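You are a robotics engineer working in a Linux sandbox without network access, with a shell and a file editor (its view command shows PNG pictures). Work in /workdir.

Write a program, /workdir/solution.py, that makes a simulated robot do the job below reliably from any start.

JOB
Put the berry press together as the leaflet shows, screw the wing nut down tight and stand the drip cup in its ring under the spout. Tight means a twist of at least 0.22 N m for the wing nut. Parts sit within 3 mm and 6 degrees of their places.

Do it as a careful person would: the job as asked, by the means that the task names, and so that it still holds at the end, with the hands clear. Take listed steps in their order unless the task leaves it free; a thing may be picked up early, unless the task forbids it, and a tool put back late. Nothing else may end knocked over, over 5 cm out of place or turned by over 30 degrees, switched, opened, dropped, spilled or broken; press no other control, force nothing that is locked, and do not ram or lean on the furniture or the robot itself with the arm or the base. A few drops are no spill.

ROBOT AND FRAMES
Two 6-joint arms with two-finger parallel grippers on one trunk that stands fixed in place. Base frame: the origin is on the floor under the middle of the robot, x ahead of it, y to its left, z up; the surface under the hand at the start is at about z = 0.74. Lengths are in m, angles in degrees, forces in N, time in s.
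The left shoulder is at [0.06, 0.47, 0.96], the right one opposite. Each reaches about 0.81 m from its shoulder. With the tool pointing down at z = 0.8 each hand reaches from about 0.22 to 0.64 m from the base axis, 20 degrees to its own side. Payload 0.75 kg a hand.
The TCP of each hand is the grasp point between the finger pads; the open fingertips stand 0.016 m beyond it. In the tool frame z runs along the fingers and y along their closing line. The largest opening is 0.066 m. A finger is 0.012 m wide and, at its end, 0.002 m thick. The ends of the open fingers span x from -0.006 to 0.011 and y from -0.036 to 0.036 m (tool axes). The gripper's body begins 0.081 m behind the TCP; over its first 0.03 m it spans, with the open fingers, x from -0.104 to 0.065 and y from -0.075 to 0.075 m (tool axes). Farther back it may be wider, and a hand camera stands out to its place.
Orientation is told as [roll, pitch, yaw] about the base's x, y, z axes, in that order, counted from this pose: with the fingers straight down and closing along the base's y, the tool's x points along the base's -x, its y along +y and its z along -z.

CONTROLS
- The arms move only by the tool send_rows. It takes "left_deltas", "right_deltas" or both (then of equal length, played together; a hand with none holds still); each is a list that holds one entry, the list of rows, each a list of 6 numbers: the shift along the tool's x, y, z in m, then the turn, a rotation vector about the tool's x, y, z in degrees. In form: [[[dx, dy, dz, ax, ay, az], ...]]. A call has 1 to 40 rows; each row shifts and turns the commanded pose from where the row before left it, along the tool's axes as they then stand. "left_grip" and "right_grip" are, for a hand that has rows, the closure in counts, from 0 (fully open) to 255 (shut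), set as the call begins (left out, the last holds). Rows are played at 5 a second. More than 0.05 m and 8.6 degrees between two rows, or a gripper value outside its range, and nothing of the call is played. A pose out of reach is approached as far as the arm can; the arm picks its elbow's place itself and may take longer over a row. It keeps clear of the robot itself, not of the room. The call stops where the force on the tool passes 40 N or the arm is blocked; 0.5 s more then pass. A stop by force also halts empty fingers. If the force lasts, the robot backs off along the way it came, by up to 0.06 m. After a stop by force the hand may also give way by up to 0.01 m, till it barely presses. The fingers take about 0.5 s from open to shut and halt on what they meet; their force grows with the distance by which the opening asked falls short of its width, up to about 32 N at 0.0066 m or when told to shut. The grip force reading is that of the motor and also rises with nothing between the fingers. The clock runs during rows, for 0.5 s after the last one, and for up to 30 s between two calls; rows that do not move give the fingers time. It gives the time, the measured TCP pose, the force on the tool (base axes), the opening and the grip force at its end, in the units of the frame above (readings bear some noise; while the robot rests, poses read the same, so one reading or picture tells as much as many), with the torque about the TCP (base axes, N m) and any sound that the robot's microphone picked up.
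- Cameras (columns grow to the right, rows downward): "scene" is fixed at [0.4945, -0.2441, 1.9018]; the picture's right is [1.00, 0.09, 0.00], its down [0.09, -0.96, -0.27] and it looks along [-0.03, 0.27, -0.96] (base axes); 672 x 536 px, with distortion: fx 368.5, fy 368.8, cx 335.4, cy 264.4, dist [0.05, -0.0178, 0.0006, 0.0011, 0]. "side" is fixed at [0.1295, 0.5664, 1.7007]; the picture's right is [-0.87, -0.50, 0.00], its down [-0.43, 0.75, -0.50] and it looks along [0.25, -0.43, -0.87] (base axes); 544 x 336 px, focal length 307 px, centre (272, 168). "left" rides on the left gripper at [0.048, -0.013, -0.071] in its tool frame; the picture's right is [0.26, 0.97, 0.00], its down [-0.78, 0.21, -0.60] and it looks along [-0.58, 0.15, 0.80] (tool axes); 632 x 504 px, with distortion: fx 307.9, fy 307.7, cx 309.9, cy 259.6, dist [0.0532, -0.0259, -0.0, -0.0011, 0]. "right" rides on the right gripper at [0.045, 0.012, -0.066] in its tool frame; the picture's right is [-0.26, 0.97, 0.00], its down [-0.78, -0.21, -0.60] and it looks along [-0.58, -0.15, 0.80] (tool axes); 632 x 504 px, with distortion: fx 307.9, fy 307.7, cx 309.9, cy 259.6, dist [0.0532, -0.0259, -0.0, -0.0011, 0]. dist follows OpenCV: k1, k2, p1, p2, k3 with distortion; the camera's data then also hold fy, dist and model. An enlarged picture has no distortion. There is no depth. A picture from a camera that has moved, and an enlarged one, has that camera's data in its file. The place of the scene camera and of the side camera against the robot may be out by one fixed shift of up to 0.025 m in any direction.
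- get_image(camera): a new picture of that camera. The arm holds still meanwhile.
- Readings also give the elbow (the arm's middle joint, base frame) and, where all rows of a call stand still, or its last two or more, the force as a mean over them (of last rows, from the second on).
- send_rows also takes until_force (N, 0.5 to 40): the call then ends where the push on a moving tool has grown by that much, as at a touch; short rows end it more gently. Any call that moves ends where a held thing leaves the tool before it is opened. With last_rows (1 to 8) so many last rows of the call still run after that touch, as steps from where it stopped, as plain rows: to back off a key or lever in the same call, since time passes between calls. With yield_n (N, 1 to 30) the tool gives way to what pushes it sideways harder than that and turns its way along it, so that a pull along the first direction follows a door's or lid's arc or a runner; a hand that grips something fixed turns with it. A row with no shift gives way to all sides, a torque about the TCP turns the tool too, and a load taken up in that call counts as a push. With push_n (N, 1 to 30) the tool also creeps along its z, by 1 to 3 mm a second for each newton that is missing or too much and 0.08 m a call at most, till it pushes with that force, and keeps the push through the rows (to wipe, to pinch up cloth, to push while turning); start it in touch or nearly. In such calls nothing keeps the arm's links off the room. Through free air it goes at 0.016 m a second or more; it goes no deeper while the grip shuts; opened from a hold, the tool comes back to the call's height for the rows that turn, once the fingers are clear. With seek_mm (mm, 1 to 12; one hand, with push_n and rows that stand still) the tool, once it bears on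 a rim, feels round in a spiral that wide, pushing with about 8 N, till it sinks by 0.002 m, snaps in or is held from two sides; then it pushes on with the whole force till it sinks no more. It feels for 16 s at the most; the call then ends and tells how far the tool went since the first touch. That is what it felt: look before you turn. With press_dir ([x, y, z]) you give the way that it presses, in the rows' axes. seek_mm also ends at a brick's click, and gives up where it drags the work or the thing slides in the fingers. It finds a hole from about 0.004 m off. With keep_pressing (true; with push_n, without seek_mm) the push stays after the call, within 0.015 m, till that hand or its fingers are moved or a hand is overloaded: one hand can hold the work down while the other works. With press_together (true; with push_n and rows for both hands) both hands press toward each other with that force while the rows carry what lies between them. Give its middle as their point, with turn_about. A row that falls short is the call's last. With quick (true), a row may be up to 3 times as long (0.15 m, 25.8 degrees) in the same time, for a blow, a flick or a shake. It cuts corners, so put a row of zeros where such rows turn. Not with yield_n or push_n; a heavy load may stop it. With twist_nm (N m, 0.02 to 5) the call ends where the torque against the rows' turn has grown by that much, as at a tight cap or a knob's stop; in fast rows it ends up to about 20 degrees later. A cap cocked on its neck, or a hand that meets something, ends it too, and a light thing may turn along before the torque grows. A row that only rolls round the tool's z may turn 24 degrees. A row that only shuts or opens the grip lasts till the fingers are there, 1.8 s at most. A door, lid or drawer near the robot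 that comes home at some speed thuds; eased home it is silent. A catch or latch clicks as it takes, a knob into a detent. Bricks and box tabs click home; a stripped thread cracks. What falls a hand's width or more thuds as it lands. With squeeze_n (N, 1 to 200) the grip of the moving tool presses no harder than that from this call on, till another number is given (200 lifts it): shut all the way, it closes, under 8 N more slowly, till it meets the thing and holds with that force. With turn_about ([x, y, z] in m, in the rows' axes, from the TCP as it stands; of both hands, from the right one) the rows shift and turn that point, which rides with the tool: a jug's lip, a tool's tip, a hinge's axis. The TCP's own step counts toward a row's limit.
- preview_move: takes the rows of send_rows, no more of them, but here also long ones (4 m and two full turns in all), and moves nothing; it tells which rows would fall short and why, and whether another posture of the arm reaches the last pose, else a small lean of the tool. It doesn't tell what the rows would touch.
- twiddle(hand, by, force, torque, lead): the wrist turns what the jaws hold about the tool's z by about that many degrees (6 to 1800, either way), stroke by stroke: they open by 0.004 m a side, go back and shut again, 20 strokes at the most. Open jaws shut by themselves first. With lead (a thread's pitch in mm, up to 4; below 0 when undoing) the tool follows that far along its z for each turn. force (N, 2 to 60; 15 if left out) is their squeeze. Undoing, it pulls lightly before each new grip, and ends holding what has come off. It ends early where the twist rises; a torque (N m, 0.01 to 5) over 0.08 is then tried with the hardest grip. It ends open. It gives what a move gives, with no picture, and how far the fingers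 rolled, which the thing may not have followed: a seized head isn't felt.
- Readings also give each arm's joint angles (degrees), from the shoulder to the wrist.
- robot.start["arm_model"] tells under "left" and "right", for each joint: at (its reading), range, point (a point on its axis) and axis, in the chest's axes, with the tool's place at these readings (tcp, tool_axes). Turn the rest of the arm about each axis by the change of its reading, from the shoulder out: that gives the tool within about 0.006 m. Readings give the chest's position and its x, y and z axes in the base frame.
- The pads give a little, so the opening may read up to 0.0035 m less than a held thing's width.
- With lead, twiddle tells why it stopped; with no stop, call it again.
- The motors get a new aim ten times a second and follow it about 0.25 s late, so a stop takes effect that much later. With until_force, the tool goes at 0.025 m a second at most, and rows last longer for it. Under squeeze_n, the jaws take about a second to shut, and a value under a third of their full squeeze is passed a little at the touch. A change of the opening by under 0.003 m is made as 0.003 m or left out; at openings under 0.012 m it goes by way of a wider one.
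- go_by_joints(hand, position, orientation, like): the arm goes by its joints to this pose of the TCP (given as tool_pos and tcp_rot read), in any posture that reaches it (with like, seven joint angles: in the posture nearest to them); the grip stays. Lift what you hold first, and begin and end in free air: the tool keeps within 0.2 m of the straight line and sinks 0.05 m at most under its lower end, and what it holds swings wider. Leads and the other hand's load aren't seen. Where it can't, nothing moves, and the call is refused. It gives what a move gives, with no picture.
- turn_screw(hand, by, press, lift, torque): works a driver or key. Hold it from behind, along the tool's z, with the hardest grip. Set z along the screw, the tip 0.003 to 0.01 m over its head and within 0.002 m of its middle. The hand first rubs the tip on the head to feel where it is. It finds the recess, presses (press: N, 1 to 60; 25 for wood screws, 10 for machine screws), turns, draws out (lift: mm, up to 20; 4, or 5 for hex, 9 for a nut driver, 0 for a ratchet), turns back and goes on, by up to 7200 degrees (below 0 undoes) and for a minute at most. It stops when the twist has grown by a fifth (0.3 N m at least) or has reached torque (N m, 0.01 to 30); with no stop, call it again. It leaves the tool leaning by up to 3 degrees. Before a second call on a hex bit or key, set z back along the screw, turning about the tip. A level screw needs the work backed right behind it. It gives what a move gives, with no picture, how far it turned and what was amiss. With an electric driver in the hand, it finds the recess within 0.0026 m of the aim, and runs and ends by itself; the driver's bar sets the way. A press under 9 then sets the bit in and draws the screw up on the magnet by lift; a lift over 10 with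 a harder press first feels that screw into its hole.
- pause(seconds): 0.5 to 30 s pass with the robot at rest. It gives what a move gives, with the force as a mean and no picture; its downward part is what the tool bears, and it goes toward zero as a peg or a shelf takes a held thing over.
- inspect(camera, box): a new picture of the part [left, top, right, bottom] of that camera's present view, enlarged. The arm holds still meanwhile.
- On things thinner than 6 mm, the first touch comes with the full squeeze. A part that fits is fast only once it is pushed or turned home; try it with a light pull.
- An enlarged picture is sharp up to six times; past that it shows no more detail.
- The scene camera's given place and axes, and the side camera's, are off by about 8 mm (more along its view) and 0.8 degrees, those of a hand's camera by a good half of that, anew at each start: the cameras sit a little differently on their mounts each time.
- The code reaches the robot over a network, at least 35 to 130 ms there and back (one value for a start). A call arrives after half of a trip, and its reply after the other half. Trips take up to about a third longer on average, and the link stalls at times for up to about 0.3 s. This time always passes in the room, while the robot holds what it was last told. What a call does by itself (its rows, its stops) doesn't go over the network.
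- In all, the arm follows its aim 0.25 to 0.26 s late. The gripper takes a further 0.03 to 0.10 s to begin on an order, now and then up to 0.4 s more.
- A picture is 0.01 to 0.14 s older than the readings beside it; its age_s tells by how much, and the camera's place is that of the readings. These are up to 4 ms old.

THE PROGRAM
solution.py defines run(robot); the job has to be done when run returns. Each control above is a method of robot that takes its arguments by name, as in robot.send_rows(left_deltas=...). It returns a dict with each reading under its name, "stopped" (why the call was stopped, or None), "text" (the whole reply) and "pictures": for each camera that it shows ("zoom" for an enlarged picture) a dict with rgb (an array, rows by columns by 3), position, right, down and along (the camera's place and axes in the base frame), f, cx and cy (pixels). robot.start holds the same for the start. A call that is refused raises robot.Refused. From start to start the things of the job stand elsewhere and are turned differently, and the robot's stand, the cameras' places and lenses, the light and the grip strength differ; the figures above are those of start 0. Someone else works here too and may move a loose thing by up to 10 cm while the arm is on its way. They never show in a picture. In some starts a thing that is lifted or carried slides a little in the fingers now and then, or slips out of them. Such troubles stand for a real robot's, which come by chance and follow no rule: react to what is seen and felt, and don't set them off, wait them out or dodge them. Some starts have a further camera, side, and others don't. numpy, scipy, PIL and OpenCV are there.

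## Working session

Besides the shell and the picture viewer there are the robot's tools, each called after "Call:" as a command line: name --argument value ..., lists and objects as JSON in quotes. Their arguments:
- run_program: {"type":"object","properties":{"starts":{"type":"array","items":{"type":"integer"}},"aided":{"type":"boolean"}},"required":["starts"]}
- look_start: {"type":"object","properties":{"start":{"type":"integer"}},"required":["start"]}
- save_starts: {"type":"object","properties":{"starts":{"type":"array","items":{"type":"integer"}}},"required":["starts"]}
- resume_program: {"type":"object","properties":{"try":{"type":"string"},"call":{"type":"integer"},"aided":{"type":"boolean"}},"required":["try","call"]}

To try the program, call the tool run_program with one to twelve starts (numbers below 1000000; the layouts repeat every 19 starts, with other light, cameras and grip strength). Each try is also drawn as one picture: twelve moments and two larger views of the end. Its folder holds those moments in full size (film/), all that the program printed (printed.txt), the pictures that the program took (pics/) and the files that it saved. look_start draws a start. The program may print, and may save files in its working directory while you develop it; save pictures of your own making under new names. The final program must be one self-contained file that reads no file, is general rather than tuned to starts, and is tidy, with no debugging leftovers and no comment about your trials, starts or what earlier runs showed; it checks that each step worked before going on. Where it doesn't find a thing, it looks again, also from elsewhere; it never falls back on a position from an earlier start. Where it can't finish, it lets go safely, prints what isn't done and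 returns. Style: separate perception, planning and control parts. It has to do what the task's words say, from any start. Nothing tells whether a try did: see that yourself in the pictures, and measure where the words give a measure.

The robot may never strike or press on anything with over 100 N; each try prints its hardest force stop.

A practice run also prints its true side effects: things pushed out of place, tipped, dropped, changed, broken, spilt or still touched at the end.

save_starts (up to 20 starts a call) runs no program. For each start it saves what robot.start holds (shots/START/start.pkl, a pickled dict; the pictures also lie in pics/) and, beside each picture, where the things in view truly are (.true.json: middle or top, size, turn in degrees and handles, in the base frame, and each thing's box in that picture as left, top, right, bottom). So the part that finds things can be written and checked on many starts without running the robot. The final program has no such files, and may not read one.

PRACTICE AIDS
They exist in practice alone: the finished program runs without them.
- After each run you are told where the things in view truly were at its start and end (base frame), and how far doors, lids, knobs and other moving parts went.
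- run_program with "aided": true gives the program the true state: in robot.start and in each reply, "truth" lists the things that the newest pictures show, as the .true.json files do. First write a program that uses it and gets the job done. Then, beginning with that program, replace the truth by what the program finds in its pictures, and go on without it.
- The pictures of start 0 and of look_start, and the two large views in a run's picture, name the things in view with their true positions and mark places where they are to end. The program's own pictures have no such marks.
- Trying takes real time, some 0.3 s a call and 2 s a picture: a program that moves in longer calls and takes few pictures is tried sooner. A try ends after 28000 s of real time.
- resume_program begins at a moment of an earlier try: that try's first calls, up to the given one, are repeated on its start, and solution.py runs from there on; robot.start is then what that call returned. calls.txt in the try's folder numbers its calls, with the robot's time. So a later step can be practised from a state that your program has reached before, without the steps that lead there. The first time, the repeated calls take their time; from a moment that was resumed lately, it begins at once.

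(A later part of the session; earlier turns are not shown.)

```bash
cd /workdir && cat src/38_eyes* src/40_goals*
```

```text
class Eyes:
    """Takes pictures and keeps the world up to date."""

    def __init__(self, robot):
        self.robot, self.world = robot, None
        self.tints = {hand: white_point(robot.start["pictures"][hand]["rgb"]) for hand in HANDS}
        self.scene_used = None

    def overhead(self):
        """A sharp view of the whole table, joined from enlarged pictures of the scene camera."""
        wide = self.robot.get_image(camera="scene")["pictures"]["scene"]
        whole = View(wide, 1)
        pixels = whole.project(np.array(list(itertools.product((0.18, 0.84), (-0.8, 0.8), (TABLE_Z, TABLE_Z + 0.08)))))
        full = np.array([whole.width, whole.height])
        size = full // 3.5
        low, high = np.clip(pixels.min(0), 0, full - size), np.clip(pixels.max(0), size, full)
        counts = np.ceil((high - low - 8) / (size - 8)).astype(int)
        corners = itertools.product(*(np.linspace(low[k], high[k] - size[k], counts[k]) for k in range(2)))
        tiles = [self.robot.inspect(camera="scene", box=[int(value) for value in (*corner, *(corner + size))])
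                 ["pictures"]["zoom"] for corner in np.floor(list(corners))]
        picture = overhead_picture(wide, tiles)
        return View(picture, white_point(picture["rgb"][250:750, 400:1700]))

    def survey(self):
        """Finds the press and the fixtures at first, and every time the parts that are not yet in place."""
        view = self.overhead()
        if self.world is None:
            calibration = find_press(view)
            if calibration is None:
                raise Trouble("the press is not to be seen")
            self.world = World(calibration)
        if not self.world.fixtures:
            find_fixtures(view, self.world)
        view.T = self.world.calibration.scene
        self.world.parts = [part for part in self.world.parts if part.placed]
        if self.scene_used is not None:
            self.follow_press(view)
        detect_all(view, self.world)
        self.scene_used = view.T
        snap("survey", view, [(item.shape, item.T) for item in self.world.fixtures + self.world.parts])  #D

    def follow_press(self, view):
        """Finds the press again in an overhead view, as it may have been pushed."""
        T, others = self.world.press, self.world.sights([self.world.press_item])
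        poses = [T @ upright((0, 0, 0), yaw * DEG) for yaw in range(-15, 16, 3)]
        cov = spread((10 * MM, 10 * MM, 0.1 * MM), (0.02 * DEG, 0.02 * DEG, 5 * DEG))
        for _, start in slide_search(view, PRESS, poses, 45 * MM, resolution=400)[:1]:
            fit = refine(view, PRESS, T, cov, others, start, reach=10)
            step = step_between(T, fit.T)
            log("follow", round(fit.quality, 2), rs(step))  #D
            if fit.quality > 0.55 and (np.linalg.norm(step[:3]) > 2 * MM or abs(step[5]) > 1 * DEG):
                self.world.move_press(fit.T)

    def settle_survey(self):
        """Moves what the survey found by what has since been learnt of the scene camera's place."""
        change = self.world.calibration.scene @ inverse(self.scene_used)
        for item in self.world.fixtures + self.world.parts:
            shift = apply(change, item.T[:3, 3]) - item.T[:3, 3]
            item.T = moved(item.T, np.r_[shift[:2], 0, 0, 0, heading(change)])
        self.world.note_extent()

    def hand_view(self, arm):
        picture = arm.picture()
        return View(picture, exposed_white(picture["rgb"], self.tints[arm.name]), arm.pose @ arm.camera)

    def hiding(self, arm, without=()):
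        """What may hide something from a hand's camera."""
        own = [(fingers(round(arm.opening / MM)), arm.pose)]
        if arm.held is not None and arm.held not in without:
            own.append((arm.held.shape, arm.held_pose))
        return own + self.world.sights([*without, arm.held])

    def learn_mount(self, arm, views):
        """Corrects the place of a hand's camera by the outline of the open fingers, which are dark in all views."""
        level = np.clip(np.max([view.rgb.mean(2) for view in views], axis=0), 0.33, 0.75) - 0.25
        view = copy.copy(views[0])
        view.rgb, view.T = np.dstack([level] * 3), arm.given_camera
        cov = spread_about(np.eye(4), view.eye, spread((5 * MM, 5 * MM, 8 * MM), 0.5 * DEG, view.T[:3, :3]))
        shape, fit = fingers(round(arm.opening / MM)), Fit(np.eye(4), cov)
        for reach in (30, 30, 12):
            fit = refine(view, shape, np.eye(4), cov, start=fit.T, reach=reach)
        log("mount", arm.name, round(fit.quality, 2), rs(step_between(np.eye(4), fit.T)))  #D
        if fit.quality > 0.6:
            arm.camera = inverse(fit.T) @ arm.given_camera

    def see_press(self, arm, view, radius=0.0):
        """The press as it appears to this arm now."""
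        T, others = self.world.press, self.hiding(arm, [self.world.press_item])
        cov, start = self.world.calibration.doubt(arm, T), T
        if radius:
            for _, start in slide_search(view, PRESS, [T], radius, others, resolution=400):
                start = refine(view, PRESS, T, cov, others, start, reach=25).T
        fit = refine(view, PRESS, T, cov, others, start)
        log("press", round(fit.quality, 2), round(fit.seen, 2), rs(step_between(T, fit.T)), r1(fit.sigma()[:3], d=2))  #D
        return fit

    def calibrate(self, arm, view):
        """Learns the arm's errors from a look at the press."""
        view.T = arm.pose @ arm.camera
        fit = self.see_press(arm, view, 45 * MM)
        snap("calibrate", view, [(PRESS, fit.T)], self.hiding(arm, [self.world.press_item]))  #D
        if fit.quality > 0.5:
            self.world.calibration.learn(arm, fit, self.world.press)
        return fit.quality > 0.5

    def see_item(self, arm, view, item, hops=9):
        """The best fit of a thing on the table near where it is thought to be."""
        others, fits = self.hiding(arm, [item]), []
        shift, lean, radius = (1.5 * MM, 2 * DEG, 6 * MM) if item.fresh else (4 * MM, 6 * DEG, 26 * MM)
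        for guess in [self.world.levelled(item.kind, item.T)] + ([] if item.fresh else self.other_leans(item)):
            slope = 0.4 * DEG + min(lean, 0.5 * angle_between(guess[:3, 2], Z))
            own = spread_about(guess, apply(guess, item.shape.middle), spread(shift, (slope, slope, 4 * DEG)))
            cov = self.world.calibration.doubt(arm, guess, own)
            for _, start in slide_search(view, item.shape, [guess], radius, others, resolution=600):
                fits.append(thorough_fit(view, item.shape, guess, cov, others, start, 6 * MM * view.scale(item.middle), hops))
        return max(fits, key=lambda fit: fit.merit, default=Fit(item.T, None))

    def other_leans(self, item):
        """Poses that the scene camera can hardly tell from the one it gave."""
        up, eye = item.T[:3, 2], self.world.calibration.scene[:3, 3]
        lean = angle_between(up, Z)
        if item.kind is None or lean < 8 * DEG:
            return []
        leans = np.array([45, 60, 75, 90]) * DEG if lean > 30 * DEG else [0.0]
        return [self.world.rest(item.kind, turned_about(item.T, item.middle, unit(np.cross(Z, up)) * (other - lean)), eye)
                for other in leans]

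    def see_part(self, arm, part, neighbours=False):
        """Measures a loose part from close by, and if asked the things round it."""
        view = self.hand_view(arm)
        keep("part", raw=view.raw, pic={k:x for k,x in DBG['pic'].items() if k!='rgb'}, VT=view.T, tint=self.tints[arm.name], opening=arm.opening, pose=arm.pose, T=part.T, kind=part.kind.name, truth=DBG["truth"]) if DBG.get("keep") else 0  #D
        fit = self.see_item(arm, view, part)
        log("see", part.kind.name, round(fit.quality, 2), round(fit.seen, 2), rs(step_between(part.T, fit.T)))  #D
        snap(f"see {fit.quality:.2f}", view, [(part.shape, fit.T)], self.hiding(arm, [part]))  #D
        if fit.merit < 0.45:
            raise Lost(f"the {part.kind.name} is not where it was")
        part.T, part.fresh = fit.T, True
        for item in self.world.fixtures + self.world.parts if neighbours else ():
            if item is not part and not item.placed and item.distance(part.middle[None])[0] < 90 * MM:
                fit = self.see_item(arm, view, item, hops=1)
                if fit.quality > 0.6 and fit.seen > (0.5 if item.kind else 0.2):
                    item.T = fit.T

    def see_held(self, arm, view, slipped=False):
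        """Measures how the part sits in the fingers; tells how well the picture bears that out."""
        part, T = arm.held, arm.held_pose
        others, fits = self.hiding(arm, [part]), []
        for shift, swing, handicap in ((1.5 * MM, 2 * DEG, 0.0), (5 * MM, 9 * DEG, 0.0 if slipped else 0.05)):
            own = spread((shift, 0.7 * MM, shift), (1.5 * DEG, swing, 1.5 * DEG), arm.pose[:3, :3])
            fits.append(thorough_fit(view, part.shape, T, spread_about(T, apply(arm.pose, PAD), own), others))
            fits[-1].merit -= handicap
        fit = max(fits, key=lambda fit: fit.merit)
        log("held", fits.index(fit), round(fit.quality, 2), round(fit.support, 2), rs(step_between(inverse(arm.grasp), inverse(arm.pose) @ fit.T)), r1(fit.sigma()[:3], d=2))  #D
        if fit.quality > 0.45:
            arm.grasp = inverse(fit.T) @ arm.pose
        return fit.quality > 0.45

    def see_nut(self, arm, nut):
        """The wing nut on the spindle and the press, as they appear to this arm. The nut may have turned and sunk."""
        view = self.hand_view(arm)
        press, others = self.see_press(arm, view).T, self.hiding(arm, [nut])
        height = (inverse(self.world.press) @ nut.T)[2, 3]
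        poses = [press @ upright((0, 0, height), yaw * DEG) for yaw in range(0, 180, 5)]
        cov, fits = spread((1.2 * MM, 1.2 * MM, 4 * MM), (1 * DEG, 1 * DEG, 5 * DEG)), []
        for _, start in slide_search(view, nut.shape, poses, 4 * MM, others, resolution=900)[:3]:
            fits.append(thorough_fit(view, nut.shape, frame(poses[0][:3, 3], start[:3, :3]), cov, others, start, hops=6))
        fit = max(fits, key=lambda fit: fit.merit, default=Fit(nut.T, cov))
        log("nut", round(fit.quality, 2), round(fit.seen, 2), rs(step_between(np.eye(4), inverse(press) @ fit.T)), round(heading(fit.T) / DEG, 1), r1(fit.sigma()[:3], d=2), true_of(NUT, nut.middle))  #D
        snap(f"nut {fit.quality:.2f}", view, [(PRESS, press), (nut.shape, fit.T)], self.hiding(arm, [nut, self.world.press_item]))  #D
        keep("nut", raw=view.raw, pic={k:x for k,x in DBG['pic'].items() if k!='rgb'}, VT=view.T, tint=self.tints[arm.name], opening=arm.opening, pose=arm.pose, T=nut.T, press=press, truth=DBG["truth"]) if DBG.get("keep") else 0  #D
        if fit.merit < 0.4:
            raise Lost("the wing nut is not to be seen on the spindle")
        nut.T = self.world.press @ inverse(press) @ fit.T
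        return fit.T

    def sits(self, arm, part):
        """Whether a part that has been built in is seen in its place."""
        view = self.hand_view(arm)
        press = self.see_press(arm, view)
        seat = press.T @ inverse(self.world.press) @ part.T
        fit = thorough_fit(view, part.shape, seat, spread(0.8 * MM, 1 * DEG), self.hiding(arm, [part]), hops=3)
        log("seated", round(fit.quality, 2), round(fit.support, 2), round(fit.seen, 2), rs(step_between(seat, fit.T)))  #D
        check_truth(None, part, "seated")  #D
        snap(f"seated {fit.quality:.2f}", view, [(PRESS, press.T), (part.shape, fit.T)], self.hiding(arm, [part, self.world.press_item]))  #D
        return fit.quality > 0.45
# ======================================================================================
# Planning: where the parts go
# ======================================================================================

class Goal:
    """A place for a part: its seat, and the height over the seat at which it first meets a rim.

    approach leads from free air to just over that rim, in mm along the seat's x and above the rim.
    Free spots, where a part is left only for a while, have no name.
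    """

    def __init__(self, name, kind, seat, entry=0.0, approach=((0, 22), (0, 19), (0, 11))):
        self.name, self.kind, self.seat, self.entry = name, kind, seat, entry
        self.approach = [out * MM * seat[:3, 0] + (entry + up * MM) * Z for out, up in approach]
        self.in_press, self.part = name is not None, None
        self.turns = WASHER.turns if kind is NUT and self.in_press else kind.turns

    def way(self):
        """The displacements from its seat that the part goes through."""
        return [frame(shift) for shift in (self.approach[0] + 8 * MM * Z, *self.approach, Z * self.entry / 2)]


class Crank:
    """The circle on which the shut fingertips push a wing of the nut round, with the tool's axes kept as they are."""

    RADIUS, LEVEL = 36 * MM, 12 * MM

    def __init__(self, hand, axes):
        self.hand, self.axes = hand, axes

    def tip(self, foot, angle):
        """The fingertips' place at an angle round the nut, whose foot is at the given point."""
        return foot + [self.RADIUS * math.cos(angle), self.RADIUS * math.sin(angle), self.LEVEL]

    def tool(self, foot, angle):
        return frame(self.tip(foot, angle) - self.axes @ FINGERTIP, self.axes)


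def free_spot(kind, seat):
    return Goal(None, kind, seat, approach=((0, 42), (0, 22), (0, 14)))


def leaflet_goals(press):
    """The steps of the leaflet, in order. The goals within one step may be met in any order."""
    def on_spindle(name, kind, height):
        return Goal(name, kind, press @ upright((0, 0, height)), SPINDLE_TOP - height)

    pockets = [press @ upright((0, 0, 0), k * math.pi / 4) @ upright((POCKET_RADIUS, 0, DISH_FLOOR)) for k in range(8)]
    hub = DISH_FLOOR + SIEVE.height
    stack = hub + PLATE.height + SPACER.height * np.arange(3)
    return [[on_spindle("sieve disc", SIEVE, DISH_FLOOR)],
            [Goal(f"stave {k + 1}", STAVE, seat, POCKET_TOP - DISH_FLOOR, ((10, 22), (0, 19), (0, 11)))
             for k, seat in enumerate(pockets)],
            [Goal("hoop", HOOP, press @ upright((0, 0, DISH_FLOOR + SHOULDER)), STAVE.height - SHOULDER,
                  ((0, 69), (0, 19), (0, 11)))],
            [on_spindle("press plate", PLATE, hub)],
            [on_spindle("lower spacer block", SPACER, stack[0])],
            [on_spindle("upper spacer block", SPACER, stack[1])],
            [on_spindle("thrust washer", WASHER, stack[2])],
            [on_spindle("wing nut", NUT, THREAD_START)],
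            [Goal("drip cup", CUP, press @ upright((RING_X, 0, BOARD_TOP)), 5 * MM, ((22, 25), (22, 7), (0, 7)))]]
```

```bash
cd /workdir && cat src/42_planner*
```

```text
# ======================================================================================
# Planning: grasps, reach and clearance
# ======================================================================================

TRUNK = Item(Shape({None: [box((-300, 175), (-620, 620), (500, 838))]}), np.eye(4))
APPROACH = 40 * MM
GAPS = np.array([11, 7.5, 4.5]) * MM
NEVER = np.inf
RELAY_COST = 1.5


def posture_cost(kin, tools):
    """How awkward it is for an arm to take these poses; NEVER where it cannot."""
    q = kin.solve(tools)
    fold, roll, pitch = (q[..., 2] - kin.bend) / DEG, np.abs(q[..., 3]) / DEG, q[..., 4] / DEG
    able = (kin.margin(q) > 4 * DEG) & (fold > 18) & (fold < 138) & (roll < 125) & (pitch > 14)
    cost = (np.maximum(50 - fold, 0) / 28) ** 2 + (np.maximum(35 - pitch, 0) / 25) ** 2 + 0.3 * (roll / 90) ** 2
    return np.where(able, cost, NEVER)


def backed(tool, distance):
    return shifted(tool, -distance * tool[:3, 2])


def clearance(points, radii, items, floor=TABLE_Z, enough=40 * MM):
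    """The least gap between the balls and the items or the table, for each row of balls."""
    gaps = np.minimum(points[..., 2] - radii - floor, enough)
    radii = np.broadcast_to(radii, gaps.shape)
    for item in items:
        near = np.linalg.norm(points - item.middle, axis=-1) < item.shape.radius + radii + enough
        if near.any():
            gaps[near] = np.minimum(gaps[near], item.distance(points[near]) - radii[near])
    return gaps.min(-1)


def hand_at(tools, opening):
    """The hand's balls at each of the poses."""
    middles, radii = hand_balls(round(min(opening, FULL_OPENING) / MM))
    return np.array([apply(T, middles) for T in tools]), radii


def arm_at(kin, tools, opening):
    """The balls of the hand and the forearm at each of the poses."""
    points, radii = hand_at(tools, opening)
    forearms = [np.linspace(*kin.chain(q)[1][2:4], 7)[1:-1] for q in kin.solve(np.array(tools))]
    return np.concatenate([points, forearms], axis=1), np.r_[radii, np.full(5, FOREARM_RADIUS)]


def crowding(kin, tools, opening, items):
    """Cost of the arm's nearness to things at the poses. It may come close to what is under the fingertips."""
    points, radii = arm_at(kin, tools, opening)
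    points = np.array([points, points + 4.5 * MM * Z]).reshape(2, -1, 3)
    touch, gap = clearance(points, np.tile(radii, len(tools)), items, enough=8 * MM)
    return NEVER if touch < 0.4 * MM or gap < 1.2 * MM else (max(5 * MM - gap, 0) / (3 * MM)) ** 2


class Grasps:
    """Ways to hold a part: poses of the tool in the part's frame, widths and costs."""

    def __init__(self, rows):
        self.tools, self.widths, self.costs = map(np.array, zip(*rows))


@functools.lru_cache(maxsize=None)
def grasps_of(kind):
    """Each pinch of a kind of part, with the tool tilted about the line along which it closes."""
    rows, body = [], Item(kind.shape, np.eye(4))
    tilts = np.arange(-135, 136, 7.5) if kind is STAVE else np.arange(-60, 61, 5)
    for (point, closing, width, cost), tilt in itertools.product(kind.pinches, tilts * DEG):
        across = turn(Z * (closing or 0) * DEG) @ X
        ahead = turn(across * tilt) @ -Z
        R, pad = np.c_[np.cross(across, ahead), across, ahead], np.array(point) * MM
        pad[2] = max(pad[2], (1.6 + 7 * math.cos(tilt) + 5 * abs(math.sin(tilt))) * MM)
        if kind is STAVE and closing and abs(tilt) > 25 * DEG:
            pad[0] = -3 * MM * np.sign(ahead[0])
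        tool = frame(pad - R @ PAD, R)
        if clearance(*hand_at([tool], (width + 3) * MM), [body], -NEVER)[0] > 0:
            rows.append((tool, width * MM, cost))
    return Grasps(rows)


class Hold:
    """One way for an arm to take a part at a site or leave it there, where the part has the given pose.

    A skewed tool is turned about the vertical, so that its closing fingers swivel the part.
    Checking adds the fingers' opening, the direction in which the hand has room, and the steps of a lift.
    """

    def __init__(self, hand, site, pose, grasp, width, skew):
        self.hand, self.site, self.pose, self.grasp, self.width, self.skew = hand, site, pose, grasp, width, skew
        self.opening, self.room, self.lift, self.cost = None, None, None, NEVER

    def tool(self, pose):
        return turned_about(pose @ self.grasp, apply(pose @ self.grasp, PAD), Z * self.skew)


class Holds:
    """All holds that are within reach at some sites, each of which offers some poses of the part.

    Reach, also along the displacements in way, is reckoned at once. check(hold) adds the cost of crowding on demand.
    """

    def __init__(self, kinematics, grasps, sites, poses, way, check, skews=(0.0,)):
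        self.grasps, self.sites, self.poses = grasps, sites, np.concatenate(poses)
        self.check, self.checked = check, {}
        up = np.einsum("kj,gji->kgi", self.poses[:, 2, :3], grasps.tools[:, :3, :3])
        heights = self.poses[:, 2] @ grasps.tools[:, :, 3].T - TABLE_Z
        k, g = np.nonzero((up[..., 2] < -math.cos(73 * DEG)) & ((up @ BULGES.T).min(-1) + heights > 17 * MM))
        leaning = (np.arccos(np.minimum(-up[k, g, 2], 1)) / (50 * DEG)) ** 2 * np.where(up[k, g, 0] < 0, 1.2, 0.7)
        columns = []
        for hand, skew in itertools.product(kinematics, skews):
            tools = self.poses[k] @ grasps.tools[g]
            pads = tools[:, :3] @ np.r_[PAD, 1]
            tools[:, :3, :3] = turn(Z * skew) @ tools[:, :3, :3]
            tools[:, :3, 3] = pads - tools[:, :3, :3] @ PAD
            costs = np.zeros(len(k))
            for step in (np.eye(4), *way):
                able = costs < NEVER
                costs[able] = np.maximum(costs[able], posture_cost(kinematics[hand], step @ tools[able]))
            costs += leaning + grasps.costs[g] / 2 + abs(skew) / (25 * DEG)
            columns.append(np.c_[costs, k, 2 * g + HANDS.index(hand), np.full(len(k), skew)][costs < NEVER])
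        self.cost, pose, grip, self.skew = np.concatenate(columns).T.copy()
        self.pose, self.grip = pose.astype(int), grip.astype(int)
        self.site = np.repeat(np.arange(len(sites)), [len(offer) for offer in poses])[self.pose]

    def confirm(self, n):
        """An entry as a hold, with its full cost."""
        if n not in self.checked:
            g, hand = divmod(self.grip[n], 2)
            hold = Hold(HANDS[hand], self.sites[self.site[n]], self.poses[self.pose[n]], self.grasps.tools[g],
                        self.grasps.widths[g], self.skew[n])
            self.cost[n] += self.check(hold)
            hold.cost, self.checked[n] = self.cost[n], hold
        return self.checked[n]

    def as_takes(self):
        return self, self.site, self.grip

    def as_puts(self):
        return self, self.grip, self.site


def cheapest_chain(layers, bound=NEVER):
    """A cheap chain of one hold from each layer, with its cost, or None if there is none below the bound.

    A layer has holds, and for each the numbers that link it to the layers before and after.
    """
    if not all(len(holds.cost) for holds, _, _ in layers):
        return None, NEVER
    nodes, best = 1 + max(links.max() for _, *both in layers for links in both), (None, NEVER)
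    for tries in itertools.count():
        totals, onward = [], np.zeros(nodes)
        for holds, before, after in reversed(layers):
            totals.insert(0, holds.cost + onward[after])
            onward = np.full(nodes, NEVER)
            np.minimum.at(onward, before, totals[0])
        if onward.min() >= min(bound, best[1] - 0.2 - 0.01 * tries):
            return best
        node, entries = onward.argmin(), []
        for (holds, before, after), total in zip(layers, totals):
            entries.append((holds, np.where(before == node, total, NEVER).argmin()))
            node = after[entries[-1][1]]
        if all(holds.confirm(n).cost < NEVER for holds, n in entries[:1] + entries[:0:-1]):
            chain = [holds.confirm(n) for holds, n in entries]
            if sum(hold.cost for hold in chain) < min(bound, best[1]):
                best = chain, sum(hold.cost for hold in chain)


class Planner:
    """Plans chains of holds: take, put on a free spot, take again, and so on, and put in place."""

    def __init__(self, world, kinematics):
        self.world, self.kinematics = world, kinematics

    def obstacles(self, without=()):
        return self.world.items(without) + [TRUNK]

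    def find_room(self, hold, tool, items, gaps):
        """Chooses how far the fingers open and which way the hand comes and goes; returns the cost."""
        kin, back, best = self.kinematics[hold.hand], -tool[:3, 2], NEVER
        directions = [(0, back)] + [(0.3, unit(back + Z)), (0.5, Z)] * bool(back[2] < 0.95)
        for k, gap in enumerate(gaps + 14 * MM * abs(math.sin(hold.skew))):
            opening = min(hold.width + 2 * gap, FULL_OPENING)
            there = crowding(kin, [tool], opening, items) if 0.35 * k < best else NEVER
            for extra, direction in directions:
                tools = [shifted(tool, APPROACH * share * direction) for share in (0, 0.3, 0.65, 1.2)]
                extra += 0.35 * k + np.ptp(posture_cost(kin, np.array(tools)))
                if extra + there < best:
                    cost = extra + max(there, crowding(kin, tools[1:], opening, items))
                    if cost < best:
                        best, hold.opening, hold.room = cost, opening, direction
        return best

    def find_lift(self, hold, tool, pose, items):
        """Chooses the steps by which the part is lifted clear; returns the cost."""
        kin, points = self.kinematics[hold.hand], apply(pose, hold.site.kind.points)
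        touching = min(clearance(points, 0.0, items), 1 * MM) - 1 * MM
        outward = unit((points.mean(0) - self.world.press[:3, 3]) * [1, 1, 0])
        inward = unit((kin.shoulder - points.mean(0)) * [1, 1, 0])
        firsts = (12 * MM * Z, -25 * MM * tool[:3, 2], 30 * MM * outward + 6 * MM * Z, 20 * MM * inward + 8 * MM * Z)
        for k, first in enumerate(firsts):
            hold.lift = [first, first + 25 * MM * Z, first + 55 * MM * Z]
            tools = [shifted(tool, step) for step in hold.lift]
            if (posture_cost(kin, np.array(tools)).max() < NEVER
                    and clearance(points + np.array([first / 2] + hold.lift)[:, None], 0.0, items).min() > touching
                    and crowding(kin, tools, hold.width, items) < NEVER):
                return 0.4 * k
        return NEVER

    def takes(self, parts, hands=HANDS):
        """The holds that pick up one of the parts where it is."""
        kind, levels = parts[0].kind, {part: self.world.misfit(part.kind, part.T) * Z for part in parts}

        def check(hold):
            pose, others = shifted(hold.pose, -levels[hold.site]), self.obstacles([hold.site])
            tool = hold.tool(pose)
            swivelled = tool @ inverse(hold.grasp)
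            if hold.skew and (kind is STAVE and pose[2, 2] > 0.5 and hold.width > 20 * MM
                              or clearance(apply(swivelled, kind.points) + 3 * MM * Z, 0.0, others) < 1 * MM):
                return NEVER
            cost = self.find_room(hold, tool, others + [Item(kind.shape, pose)], GAPS)
            return cost + self.find_lift(hold, tool, swivelled, others) if cost < NEVER else NEVER

        skews = np.array([0, 13, -13, 26, -26, 39, -39] if kind in (STAVE, HOOP) else [0]) * DEG
        return Holds({hand: self.kinematics[hand] for hand in hands}, grasps_of(kind), parts,
                     [part.T @ kind.turns for part in parts], [], check, skews)

    def puts(self, goals, items, hands=HANDS, grasps=None):
        """The holds that set a part down at one of the goals, which differ only in their seats."""
        kind, way = goals[0].kind, goals[0].way()

        def check(hold):
            kin, tool = self.kinematics[hold.hand], hold.tool(hold.pose)
            if np.abs(np.diff(kin.solve(np.array(way) @ tool), axis=0)).max() > 60 * DEG:
                return NEVER
            cost = self.find_room(hold, tool, items + [Item(kind.shape, hold.pose)], GAPS[1:])
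            return max(cost, crowding(kin, np.array(way) @ tool, hold.width, items)) if cost < NEVER else NEVER

        return Holds({hand: self.kinematics[hand] for hand in hands}, grasps or grasps_of(kind), goals,
                     [goal.seat @ goal.turns for goal in goals], way, check)

    def hardest_first(self, goals):
        """Sorts the goals of one step so that those come first which their neighbours would hinder most."""
        def hardship(goal):
            neighbours = [Item(other.kind.shape, other.seat) for other in goals if other is not goal]
            alone, among = (cheapest_chain([self.puts([goal], self.obstacles() + extra).as_puts()])[1]
                            for extra in ([], neighbours))
            return min(among, 6) + min(alone, 9)

        if len(goals) > 1:
            goals = sorted(goals, key=hardship, reverse=True)
            del goals[0].approach[0]
        return goals

    def plan(self, parts, goal, hands=HANDS, near=None, away=()):
        """The cheapest chain of holds that brings one of the parts to the goal, or None.

        First holds that are turned like the tool's pose near are preferred. If points are given
        in away, the part first goes to a free spot far from them.
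        """
        items = self.obstacles(parts if len(parts) == 1 else ())
        takes, puts = self.takes(parts, hands), self.puts([goal], items)
        if near is not None:
            turned = takes.poses[takes.pose, :3, :3] @ takes.grasps.tools[takes.grip // 2, :3, :3]
            takes.cost += 0.5 * np.minimum(np.linalg.norm(turned - near[:3, :3], axis=(1, 2)), 1)
        best, cost = (None, NEVER) if len(away) else cheapest_chain([takes.as_takes(), puts.as_puts()])
        if cost < 4 or None in (cheapest_chain([takes.as_takes()])[0], cheapest_chain([puts.as_puts()])[0]):
            return best
        spots = self.free_spots(goal.kind, items, any(part.T[2, 2] < 0.9 for part in parts), away)
        spots = self.puts(spots, items) if spots else None
        for relays in (1, 2) if spots else ():
            layers = [takes.as_takes()] + [spots.as_puts(), spots.as_takes()] * relays + [puts.as_puts()]
            chain, total = cheapest_chain(layers, cost - relays * (RELAY_COST + 0.5))
            if chain:
                best, cost = chain, total + relays * RELAY_COST
        return best

    def plan_held(self, arm, goal, direct=True):
        """The hold with which an arm can leave the part as it has it: at the goal, or else on a free spot."""
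        items, grasp = self.obstacles([arm.held]), Grasps([(arm.grasp, arm.pinch, 0)])
        chain, _ = cheapest_chain([self.puts([goal], items, [arm.name], grasp).as_puts()] * direct)
        spots = [] if chain else self.free_spots(goal.kind, items, True)
        if spots:
            down, again = self.puts(spots, items, [arm.name], grasp).as_puts(), self.puts(spots, items).as_takes()
            chain = cheapest_chain([down, again, self.puts([goal], items).as_puts()])[0] or cheapest_chain([down])[0]
        return chain[0] if chain else None

    def free_spots(self, kind, items, lying, away=()):
        """Goals for setting a part down for a while: upright, and for a stave also on its broad face if asked."""
        postures = [upright((0, 0, 0), yaw * DEG) for yaw in (np.arange(0, 180, 22.5) if kind.fold else [0])]
        spots = [shifted(T, place) for place in self.free_places(kind.radius, items, away) for T in postures]
        if lying and kind is STAVE:
            flat = frame((-kind.height / 2, 0, 7 * MM), turn(Y * 90 * DEG))
            spots += [upright(place, yaw * DEG) @ flat
                      for place in self.free_places(42 * MM, items, away) for yaw in range(0, 360, 30)]
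        return [free_spot(kind, seat) for seat in spots]

    def free_places(self, radius, items, away):
        """Level places with room round them, well spread over the known part of the table."""
        grid = np.array([(x, y, 0) for x in np.arange(0.22, 0.67, 0.01) for y in np.arange(-0.5, 0.501, 0.01)])
        grid = grid[self.world.on_table(grid) & np.all([np.linalg.norm(grid[:, :2] - point[:2], axis=1) > 0.16
                                                        for point in away], axis=0)]
        grid[:, 2] = self.world.ground(grid, slabs_only=True)
        ring = np.array([[math.cos(a), math.sin(a), 0] for a in np.arange(12) * math.pi / 6])
        rings = grid[:, None] + np.vstack([(radius + 7 * MM) * ring, 0.5 * radius * ring])
        grid = grid[np.all(self.world.ground(rings) == grid[:, 2:], axis=1)]
        column = np.vstack([radius * ring + Z * z for z in np.arange(30, 110, 19) * MM] + [30 * MM * Z])
        loose = [item for item in items if item.kind]
        room = np.minimum(clearance(grid[:, None] + column, 0.0, items, 0, 28 * MM),
                          clearance(grid[:, None] + 5 * MM * Z, radius, loose, -NEVER, 28 * MM))
        far = np.max([np.linalg.norm(grid - kin.shoulder, axis=1) for kin in self.kinematics.values()], axis=0)
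        places = []
        for k in np.argsort(0.1 * far - room):
            if room[k] > 14 * MM and all(np.linalg.norm(grid[k] - other) > 0.035 + 0.2 * max(far[k] - 0.72, 0)
                                         for other in places):
                places.append(grid[k])
        return places

    def crank(self, foot):
        """The most upright way for a hand to crank the nut."""
        choices = []
        for (hand, kin), tilt, azimuth, roll in itertools.product(self.kinematics.items(), range(0, 55, 5), (-15, 0, 15),
                                                                  (0, 180)):
            facing = math.atan2(*(foot - kin.shoulder)[1::-1]) + azimuth * DEG
            crank = Crank(hand, turn(Z * facing) @ turn(-Y * tilt * DEG) @ turn(Z * roll * DEG) @ TOOL_DOWN)
            tools = np.array([crank.tool(foot + Z * up * MM, angle * DEG) for up in (-14, 40) for angle in range(0, 360, 30)])
            cost = posture_cost(kin, tools).max() + ((tilt + 9 * (roll > 0)) / 40) ** 2 + abs(azimuth) / 100
            choices.append((cost, crank))
        cost, crank = min(choices, key=lambda pair: pair[0])
        if cost == NEVER:
            raise Trouble("no hand can reach round the wing nut")
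        return crank

    def stand_off(self, arm, take):
        """Joint angles for a pose well back from a take, with the part in view and a clear way to it."""
        tool, items, choices = take.tool(take.pose), self.obstacles(), []
        near, righting = shifted(tool, APPROACH * take.room), turn_vector(turn_between(tool[:3, 2], -Z))
        for share, back, up in itertools.product((0, 0.3, 0.55), (100, 75, 130, 50), (10, 40, 70)):
            T = shifted(backed(turned_about(tool, apply(tool, PAD), share * righting), back * MM), up * MM * Z)
            way, sight = between(near, T, 20 * MM), apply(inverse(T @ arm.camera), take.site.middle)
            if posture_cost(arm.kin, np.array(way)).max() < NEVER and angle_between(sight, Z) < 31 * DEG:
                gaps = clearance(*hand_at(way, take.opening), items, enough=25 * MM)
                cost = share + abs(back + up - 115) / 100 + (25 - gaps[-1] / MM) / 10 + max(5 - gaps.min() / MM, 0) / 2
                choices.append((cost, T))
        return arm.kin.solve(min(choices, key=lambda pair: pair[0], default=(0, near))[1])

    def route(self, arm, target):
        """Joint vectors that take an arm to the target's, high over the table and clear of everything."""
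        start, items = arm.aimed_q, self.obstacles([arm.held])
        middles, radii = hand_balls(round(arm.opening / MM))
        if arm.held is not None:
            carried = apply(inverse(arm.grasp), arm.held.kind.points[::2])
            middles, radii = np.vstack([middles, carried]), np.r_[radii, np.full(len(carried), 2 * MM)]
        radii = np.r_[radii, np.full(3, 45 * MM)]

        def slack(path):
            count = np.ceil(np.abs(np.diff(path, axis=0)).max(1) / (3 * DEG)).astype(int) + 1
            chains = [arm.kin.chain(q) for a, b, n in zip(path, path[1:], count) for q in np.linspace(a, b, n)]
            points = np.array([np.vstack([apply(T, middles), np.linspace(joints[2], joints[3], 4)[1:]])
                               for T, joints, _ in chains])
            gaps = clearance(points, radii, items, TABLE_Z + 75 * MM, 30 * MM)
            way = np.r_[0, np.cumsum(np.linalg.norm(np.diff(points[:, 0], axis=0), axis=1))]
            needed = np.minimum(gaps[0] + 0.2 * way, gaps[-1] + 0.2 * (way[-1] - way)) - 2 * MM
            return (gaps - np.minimum(needed, 25 * MM)).min()

        lifts = np.array([(0, up, fold, 0, 0, 0) for up, fold in ((0, 0), (-9, 0), (-20, 10), (-22, 0), (-42, 22))]) * DEG
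        paths = [np.array([start, start + a, target + b, target]) for a in lifts for b in lifts]
        paths = sorted((path for path in paths if arm.kin.margin(path[1:3]).min() > 0 and path[1:3, 2].max() < 152 * DEG
                        and arm.kin.outreach(path[1:3]).min() > 0.09),
                       key=lambda path: np.abs(np.diff(path[:, :3], axis=0)).max(1).sum())
        rated = []
        for path in paths:
            rated.append((slack(path), path))
            if rated[-1][0] >= 0:
                break
        worst, path = max(rated, key=lambda pair: pair[0], default=(-NEVER, None))
        if worst < -12 * MM:
            raise Trouble(f"there is no clear way for the {arm.name} arm")
        return path[1:]

    def vantages(self, arm, point, distance, margin):
        """Poses of the tool, with their costs, from which its camera looks at a point."""
        cameras = []
        for slope, azimuth, roll in itertools.product((12, 28, 44), range(0, 360, 30), range(0, 360, 30)):
            R = turn(Z * azimuth * DEG) @ turn(Y * slope * DEG) @ turn(Z * roll * DEG) @ TOOL_DOWN
            cameras.append(frame(point - distance * R[:, 2], R @ turn(-X * 14 * DEG)))
        tools = np.array(cameras) @ inverse(arm.camera)
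        costs = posture_cost(arm.kin, tools)
        for k in np.flatnonzero(costs < NEVER):
            if clearance(*hand_at(tools[k:k + 1], arm.opening), self.obstacles(), TABLE_Z + 50 * MM, margin)[0] < margin:
                costs[k] = NEVER
        return tools[costs < NEVER], costs[costs < NEVER]

    def new_vantage(self, arm, point, distance, visited):
        """Joint angles for a look at a point, as unlike the visited ones as can be."""
        tools, costs = self.vantages(arm, point, distance, 50 * MM)
        if not len(tools):
            raise Trouble(f"the {arm.name} hand cannot get a view")
        joints = arm.kin.solve(tools)
        novelty = [np.linalg.norm(np.minimum(np.abs(joints - q), 60 * DEG), axis=1) for q in visited]
        return joints[np.argmin(costs - (1.5 * np.min(novelty, axis=0) if visited else -np.abs(joints[:, 5])))]
```

```bash
cd /workdir && cat src/50_arm*; cat dev/e_full.py dev/dbg.py dev/build.py dev/ed.py
```

```text
# ======================================================================================
# Control: moving one arm
# ======================================================================================

class Arm:
    """Moves one arm along paths of true joint angles.

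    The joints are soft and stick, so each motor is aimed a little ahead of its joint:
    by half its dead band toward where it is going, and by a learnt sag.
    """

    HALF_BAND = np.array([0.08, 0.75, 0.40, 0.25, 0.18, 0.22]) * DEG

    def __init__(self, robot, name):
        self.robot, self.name = robot, name
        self.kin = Kinematics(robot.start["arm_model"][name], robot.start["chest position"])
        self.calibration = None
        self._note(robot.start)
        self.command, self.aim = self.read_pose, self.kin.solve(self.read_pose)
        self.camera = self.given_camera = inverse(self.read_pose) @ camera_frame(robot.start["pictures"][name])
        self.sag, self.side, self.adrift = np.zeros(6), np.zeros(6), False
        self.held, self.grasp, self.pinch = None, None, 0.0

    def _note(self, reply):
        self.read_pose = tool_frame(reply[self.name + "_tool_pos"], reply[self.name + "_tcp_rot"])
        self.opening, self.force = reply[self.name + "_width"], np.array(reply[self.name + "_contact_force"])
        self.joint_readings = list(reply[self.name + "_joint angles"])

    def picture(self):
        """A picture of the hand's camera. Its data also tell where the arm has come to rest."""
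        picture = self.robot.get_image(camera=self.name)["pictures"][self.name]
        check_creep(self, picture)  #D
        self.read_pose = camera_frame(picture) @ inverse(self.given_camera)
        return picture

    @property
    def offsets(self):
        return np.zeros(6) if self.calibration is None else self.calibration.offsets[self.name]

    @property
    def q(self):
        fine = self.kin.solve(self.read_pose)
        return (self.kin.joints(self.joint_readings) if np.isnan(fine).any() else fine) + self.offsets

    @property
    def pose(self):
        return self.kin.forward(self.q)

    @property
    def aimed_q(self):
        return self.aim + self.offsets

    @property
    def aimed_pose(self):
        return self.kin.forward(self.aimed_q)

    @property
    def held_pose(self):
        return self.pose @ inverse(self.grasp)

    def _send(self, commands, rest, **options):
        rows = []
        for T in commands:
            step, self.command = inverse(self.command) @ T, T
            rows.append([*step[:3, 3].tolist(), *(turn_vector(step[:3, :3]) / DEG).tolist()])
        rows += [[0.0] * 6] * rest
        for first in range(0, len(rows), 40):
            reply = self.robot.send_rows(**{self.name + "_deltas": [rows[first:first + 40]]}, **options)
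            self._note(reply)
            if reply["stopped"] or "out of reach" in reply["text"]:
                log("STOP", reply["text"][:400])  #D
                self._resync()
                raise Trouble(f"the {self.name} arm stopped: {reply['stopped'] or 'out of reach'}")

    def _resync(self):
        """Takes up the command from where the arm is, after it has not done what was sent."""
        self.command, self.aim = self.read_pose, self.q - self.offsets
        self.sag, self.side, self.adrift = np.zeros(6), np.zeros(6), True

    def anchor(self):
        """Makes the command exactly known again after a stop, by an absolute move on the spot in free air."""
        if self.adrift:
            angles = Rotation.from_matrix(self.command[:3, :3] @ TOOL_DOWN).as_euler("xyz", degrees=True)
            before = self.read_pose  #D
            self._note(self.robot.go_by_joints(hand=self.name, position=self.command[:3, 3].tolist(),
                                               orientation=angles.tolist(), like=self.joint_readings))
            log("anchor", rs(step_between(before, self.read_pose)), rs(step_between(self.command, self.read_pose)))  #D
            self.adrift = False

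    def follow(self, path, stride=30 * MM, free=True, rest=3):
        """Goes through a list of joint vectors, at most a stride for each row.

        In free air the arm learns its sag from where it ends.
        """
        path = np.asarray(path) - self.offsets
        if np.isnan(path).any():
            raise Trouble(f"the {self.name} arm cannot reach")
        commands, anchor = [], self.q - self.offsets if free else self.aim
        for q in self._paced(self.aim, path, stride):
            going = np.abs(q - anchor) > 0.12 * DEG
            self.side, anchor = np.where(going, np.sign(q - anchor), self.side), np.where(going, q, anchor)
            commands.append(self.kin.forward(q + self.sag + self.side * self.HALF_BAND))
        self.aim = path[-1]
        self._send(self._within_limits(commands), rest)
        if free:
            miss = self.aim - (self.q - self.offsets)
            if np.linalg.norm(self.kin.forward(self.aim)[:3, 3] - self.read_pose[:3, 3]) > 30 * MM:
                self._resync()
                raise Trouble(f"the {self.name} arm did not get there")
            self.sag = np.clip(self.sag + 0.7 * miss, -3 * DEG, 3 * DEG)

    def _paced(self, start, path, stride):
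        """Joint vectors, one for each row, that start and end gently."""
        fine = [start]
        for q in path:
            count = int(np.abs(q - fine[-1]).max() / (3 * DEG)) + 1
            fine += list(np.linspace(fine[-1], q, count + 1)[1:])
        fine = np.array(fine)
        places = np.array([self.kin.forward(q)[:3, 3] for q in fine])
        lengths = np.maximum(np.linalg.norm(np.diff(places, axis=0), axis=1),
                             np.abs(np.diff(fine, axis=0)).max(1) * 0.2) + 1e-9
        marks = np.r_[0, np.cumsum(lengths)]
        speeds = np.ones(math.ceil(marks[-1] / stride) + (marks[-1] > stride))
        speeds[[0, -1]] = 0.5
        wanted = np.cumsum(speeds) / speeds.sum() * marks[-1]
        return np.stack([np.interp(wanted, marks, joint) for joint in fine.T], 1)

    def _within_limits(self, commands):
        """Splits the steps that are longer than a row may be."""
        result = []
        for T in commands:
            last = result[-1] if result else self.command
            step = step_between(last, T)
            count = int(max(np.linalg.norm(step[:3]) / (48 * MM), np.linalg.norm(step[3:]) / (8.4 * DEG))) + 1
            result += [moved(last, step * (k + 1) / count) for k in range(count)]
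        return result

    def through(self, poses, stride=12 * MM, free=True, rest=3):
        """Goes on straight lines through the poses."""
        fine = [self.aimed_pose]
        for T in poses:
            fine += between(fine[-1], T, 8 * MM)
        path = self.kin.solve(np.array(fine))
        if not np.all(np.abs(np.diff(path, axis=0)) < 30 * DEG):
            raise Trouble(f"the {self.name} arm cannot reach")
        self.follow(path[1:], stride, free, rest)

    def miss(self, T, point):
        """How far a point that rides with the tool is from where it would be at pose T."""
        return apply(self.pose, point) - apply(T, point)

    def settle(self, T, point=PAD, tolerance=1.5 * MM, tries=8):
        """Nudges the arm in free air till the point is within tolerance."""
        for _ in range(tries):
            if (np.linalg.norm(self.miss(T, point)) < tolerance
                    and np.linalg.norm(step_between(self.pose, T)[3:]) < 1.2 * DEG):
                return
            self.through([T])

    def friction(self):
        """Feels in free air what the joints add to the force reading: its mean, and its swing with the way of moving."""
        start, forces = self.aimed_pose, []
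        outward = unit((start[:3, 3] - self.kin.shoulder) * [1, 1, 0])
        for distance in (-12, 3, 9, -5, -11):
            self.through([shifted(start, distance * MM * outward)], free=False)
            forces.append(self.force)
        log("friction", r1(forces, 1))  #D
        return np.mean(forces[1:], axis=0), (np.sum(forces[3:], axis=0) - np.sum(forces[1:3], axis=0)) / 4

    def holding_at(self, seat, height=0.0):
        """The tool's pose that holds the part at a height over a seat."""
        return shifted(seat, height * Z) @ self.grasp

    def height_over(self, seat):
        return self.held_pose[2, 3] - seat[2, 3]

    def lower(self, seat, bottom, stride=4 * MM):
        """Lowers the held part step by step toward a height over a seat, till something bears it.

        Returns the height that it has reached.
        """
        aimed, unloaded = (self.aimed_pose @ inverse(self.grasp) - seat)[2, 3], self.force[2]
        for height in np.linspace(aimed, bottom, max(1, math.ceil((aimed - bottom) / stride)) + 1)[1:]:
            self.through([self.holding_at(seat, height)], stride / 2, free=False)
            lag, load = self.height_over(seat) - height, self.force[2] - unloaded
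            log("   lower", r1([height, lag]), round(load, 1))  #D
            if lag > 6 * MM or (lag > 2.5 * MM and load > 6):
                break
        return self.height_over(seat)

    def set_opening(self, opening):
        counts = int(np.clip(round(255 * (1 - opening / FULL_OPENING)), 0, 255))
        self._send([], 3, **{self.name + "_grip": counts})

    def close(self, width, force=200):
        """Shuts the fingers on a part, the last millimetres gently."""
        self.set_opening(width + 4 * MM)
        self._send([], 7, squeeze_n=force, **{self.name + "_grip": 255})
import traceback
def run(robot):
    DBG['keep']=True
    try: Job(Spy(robot)).assemble()
    except Exception: log(traceback.format_exc()); print('EXC')
    import resource; log('cpu',time.process_time(),'MB',resource.getrusage(0).ru_maxrss/1024)
import pickle, time, os
DBG=dict(n=0,t0=time.time(),truth=None,live=os.path.basename(os.getcwd())!='workdir',calls=0)
def r1(v,k=1000,d=1): return np.round(np.asarray(v,float)*k,d).tolist()
def rs(s): return f'{r1(s[:3])}mm {r1(s[3:],1/DEG)}deg'
def log(*a): print(f"[{time.time()-DBG['t0']:.0f} c{DBG['calls']}]",*a,flush=True,file=open('log.txt','a') if DBG['live'] else None)
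def snap(tag,view,items,others=()):
    if not DBG['live']: return
    DBG['n']+=1; im=np.ascontiguousarray(view.raw[:,:,::-1])
    for shape,T in items:
        c=Contour(view,shape,T,others,700)
        for p,cr in zip(c.pixels,c.crease): cv2.circle(im,(int(p[0]*8),int(p[1]*8)),6,(255,255,0) if cr else (0,255,0),-1,cv2.LINE_AA,3)
    s=f"{DBG['n']} c{DBG['calls']} {tag}"; cv2.putText(im,s,(4,18),0,.6,(0,0,0),4); cv2.putText(im,s,(4,18),0,.6,(0,255,255),1)
    cv2.imwrite(f"s{DBG['n']:03d}.jpg",im,[1,85])
def keep(tag,**k):
    if DBG['live']: pickle.dump(k,open(f"k{DBG['calls']:04d}_{tag}.pkl",'wb'))
class Spy:
    def __init__(s,robot): s.r=robot; s.start=robot.start; s.Refused=robot.Refused
    def __getattr__(s,name):
        def f(**k):
            DBG['calls']+=1; r=getattr(s.r,name)(**k)
            if r.get('truth'): DBG['truth']=r['truth']
            if name=='send_rows': DBG['r']=r
            return r
        return f
NAME={k.name:k for k in KINDS}; NAME['basket stave']=STAVE; NAME['steel hoop']=HOOP
def describe(chain):
    f=lambda T:f"{math.copysign(angle_between(T[:3,2],-Z),T[2,0])/DEG:.0f}"
    def one(h):
        s=h.site; n=('at'+str(r1(s.middle[:2],100,0)).replace('.0','').replace(' ','') if isinstance(s,Item) else s.name.replace('stave ','S')[:5] if s.name else ('lie' if s.seat[2,2]<.5 else 'spot')+str(r1(s.seat[:2,3],100,0)).replace('.0','').replace(' ',''))
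        return f"{n}:{h.hand[0]} {h.cost:.1f} w{h.width*1000:.0f}z{apply(h.grasp,PAD)[2]*1000:.0f} t{f(h.tool(h.pose))}"+(f" sk{h.skew/DEG:.0f}" if h.skew else '')+f" o{h.opening*1000:.0f}"+(' up' if h.room@h.tool(h.pose)[:3,2]>-.999 else '')
    return ' > '.join(one(h) for h in chain)
def true_of(kind,point):
    c=[t for t in DBG['truth'] or [] if NAME[t['name']] is kind]
    return min(c,key=lambda t:np.linalg.norm(point-t['centre'])) if c else None
def check_truth(job,part,tag,T=None):
    T=part.T if T is None else T; m=apply(T,part.shape.middle); t=true_of(part.kind,m)
    if t: log('  TRUE',tag,'est-true',r1(m-t['centre']),'tilt',round(angle_between(T[:3,2],Z)/DEG,1),t['tilt'],'dyaw',round(wrap(heading(T)/DEG-t['yaw'],180),1) if part.kind.fold else '')
class Pk(pickle.Pickler):
    def persistent_id(s,o):
        if isinstance(o,Spy): return 'robot'
        if isinstance(o,(type,Shape,Kind)):
            for k in KINDS:
                if o is k.shape: return 'shape:'+k.name
            for n,v in globals().items():
                if v is o and getattr(o,'__module__',__name__)==__name__: return n
class Upk(pickle.Unpickler):
    def persistent_load(s,n): return s.robot if n=='robot' else NAME[n[6:]].shape if n.startswith('shape:') else globals()[n]
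def checkpoint(job,tag='',**extra):
    if not DBG['live']: return
    with open(f"ck{DBG['calls']:04d}_{str(tag).replace(' ','_')}.pkl",'wb') as f: Pk(f).dump((job,extra,DBG['calls']))
def restore(path,robot):
    u=Upk(open(path,'rb')); u.robot=robot; job,extra,DBG['calls']=u.load(); return job,extra
def check_creep(arm,pic):
    d=step_between(arm.read_pose@arm.given_camera,camera_frame(pic))
    DBG['pic']=pic
    if np.linalg.norm(d[:3])>.35*MM: log('  creep',rs(d))
def off(arm,seat): return rs(step_between(np.eye(4),inverse(seat)@arm.pose@inverse(arm.grasp)))
def keep_look(job,arm,v,press):
    P=arm.pose@inverse(arm.grasp); T=job.world.press if press is None else press.T
    if DBG.get('keep'): keep('look',raw=v.raw,pic={k:x for k,x in DBG['pic'].items() if k!='rgb'},T=v.T,pose=arm.pose,P=P,press=T,kind=arm.held.kind.name,truth=DBG['truth'],opening=arm.opening,tint=job.eyes.tints[arm.name])
    snap('look',v,[(PRESS,T),(arm.held.shape,P)],job.eyes.hiding(arm,[job.world.press_item,arm.held]))
import glob,sys,re
src='\n\n\n'.join(open(f).read().rstrip('\n') for f in sorted(glob.glob('/workdir/src/*.py')))+'\n'
dbg=open('/workdir/dev/dbg.py').read()
open('/workdir/dev/core.py','w').write(src+'\n\n'+dbg)
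if len(sys.argv)>1 and sys.argv[1]=='final':
    open('/workdir/solution.py','w').write(''.join(l for l in src.splitlines(True) if not l.rstrip().endswith('#D')))
elif len(sys.argv)>1:
    open('/workdir/solution.py','w').write(src+'\n\n'+dbg+'\n\n'+'\n\n'.join(open(f).read() for f in sys.argv[1:] if f!='debug'))
import glob
def P(p): return p if '/' in p else glob.glob(f'/workdir/src/{p}*')[0]
def sub(p,a,b,n=1):
    p=P(p); s=open(p).read(); assert a in s,(p,a); open(p,'w').write(s.replace(a,b) if n==0 else s.replace(a,b,n))
def cut(p,a,b,new):
    p=P(p); s=open(p).read(); i=s.index(a); j=s.index(b,i+1) if b else len(s); open(p,'w').write(s[:i]+new+s[j:])
```

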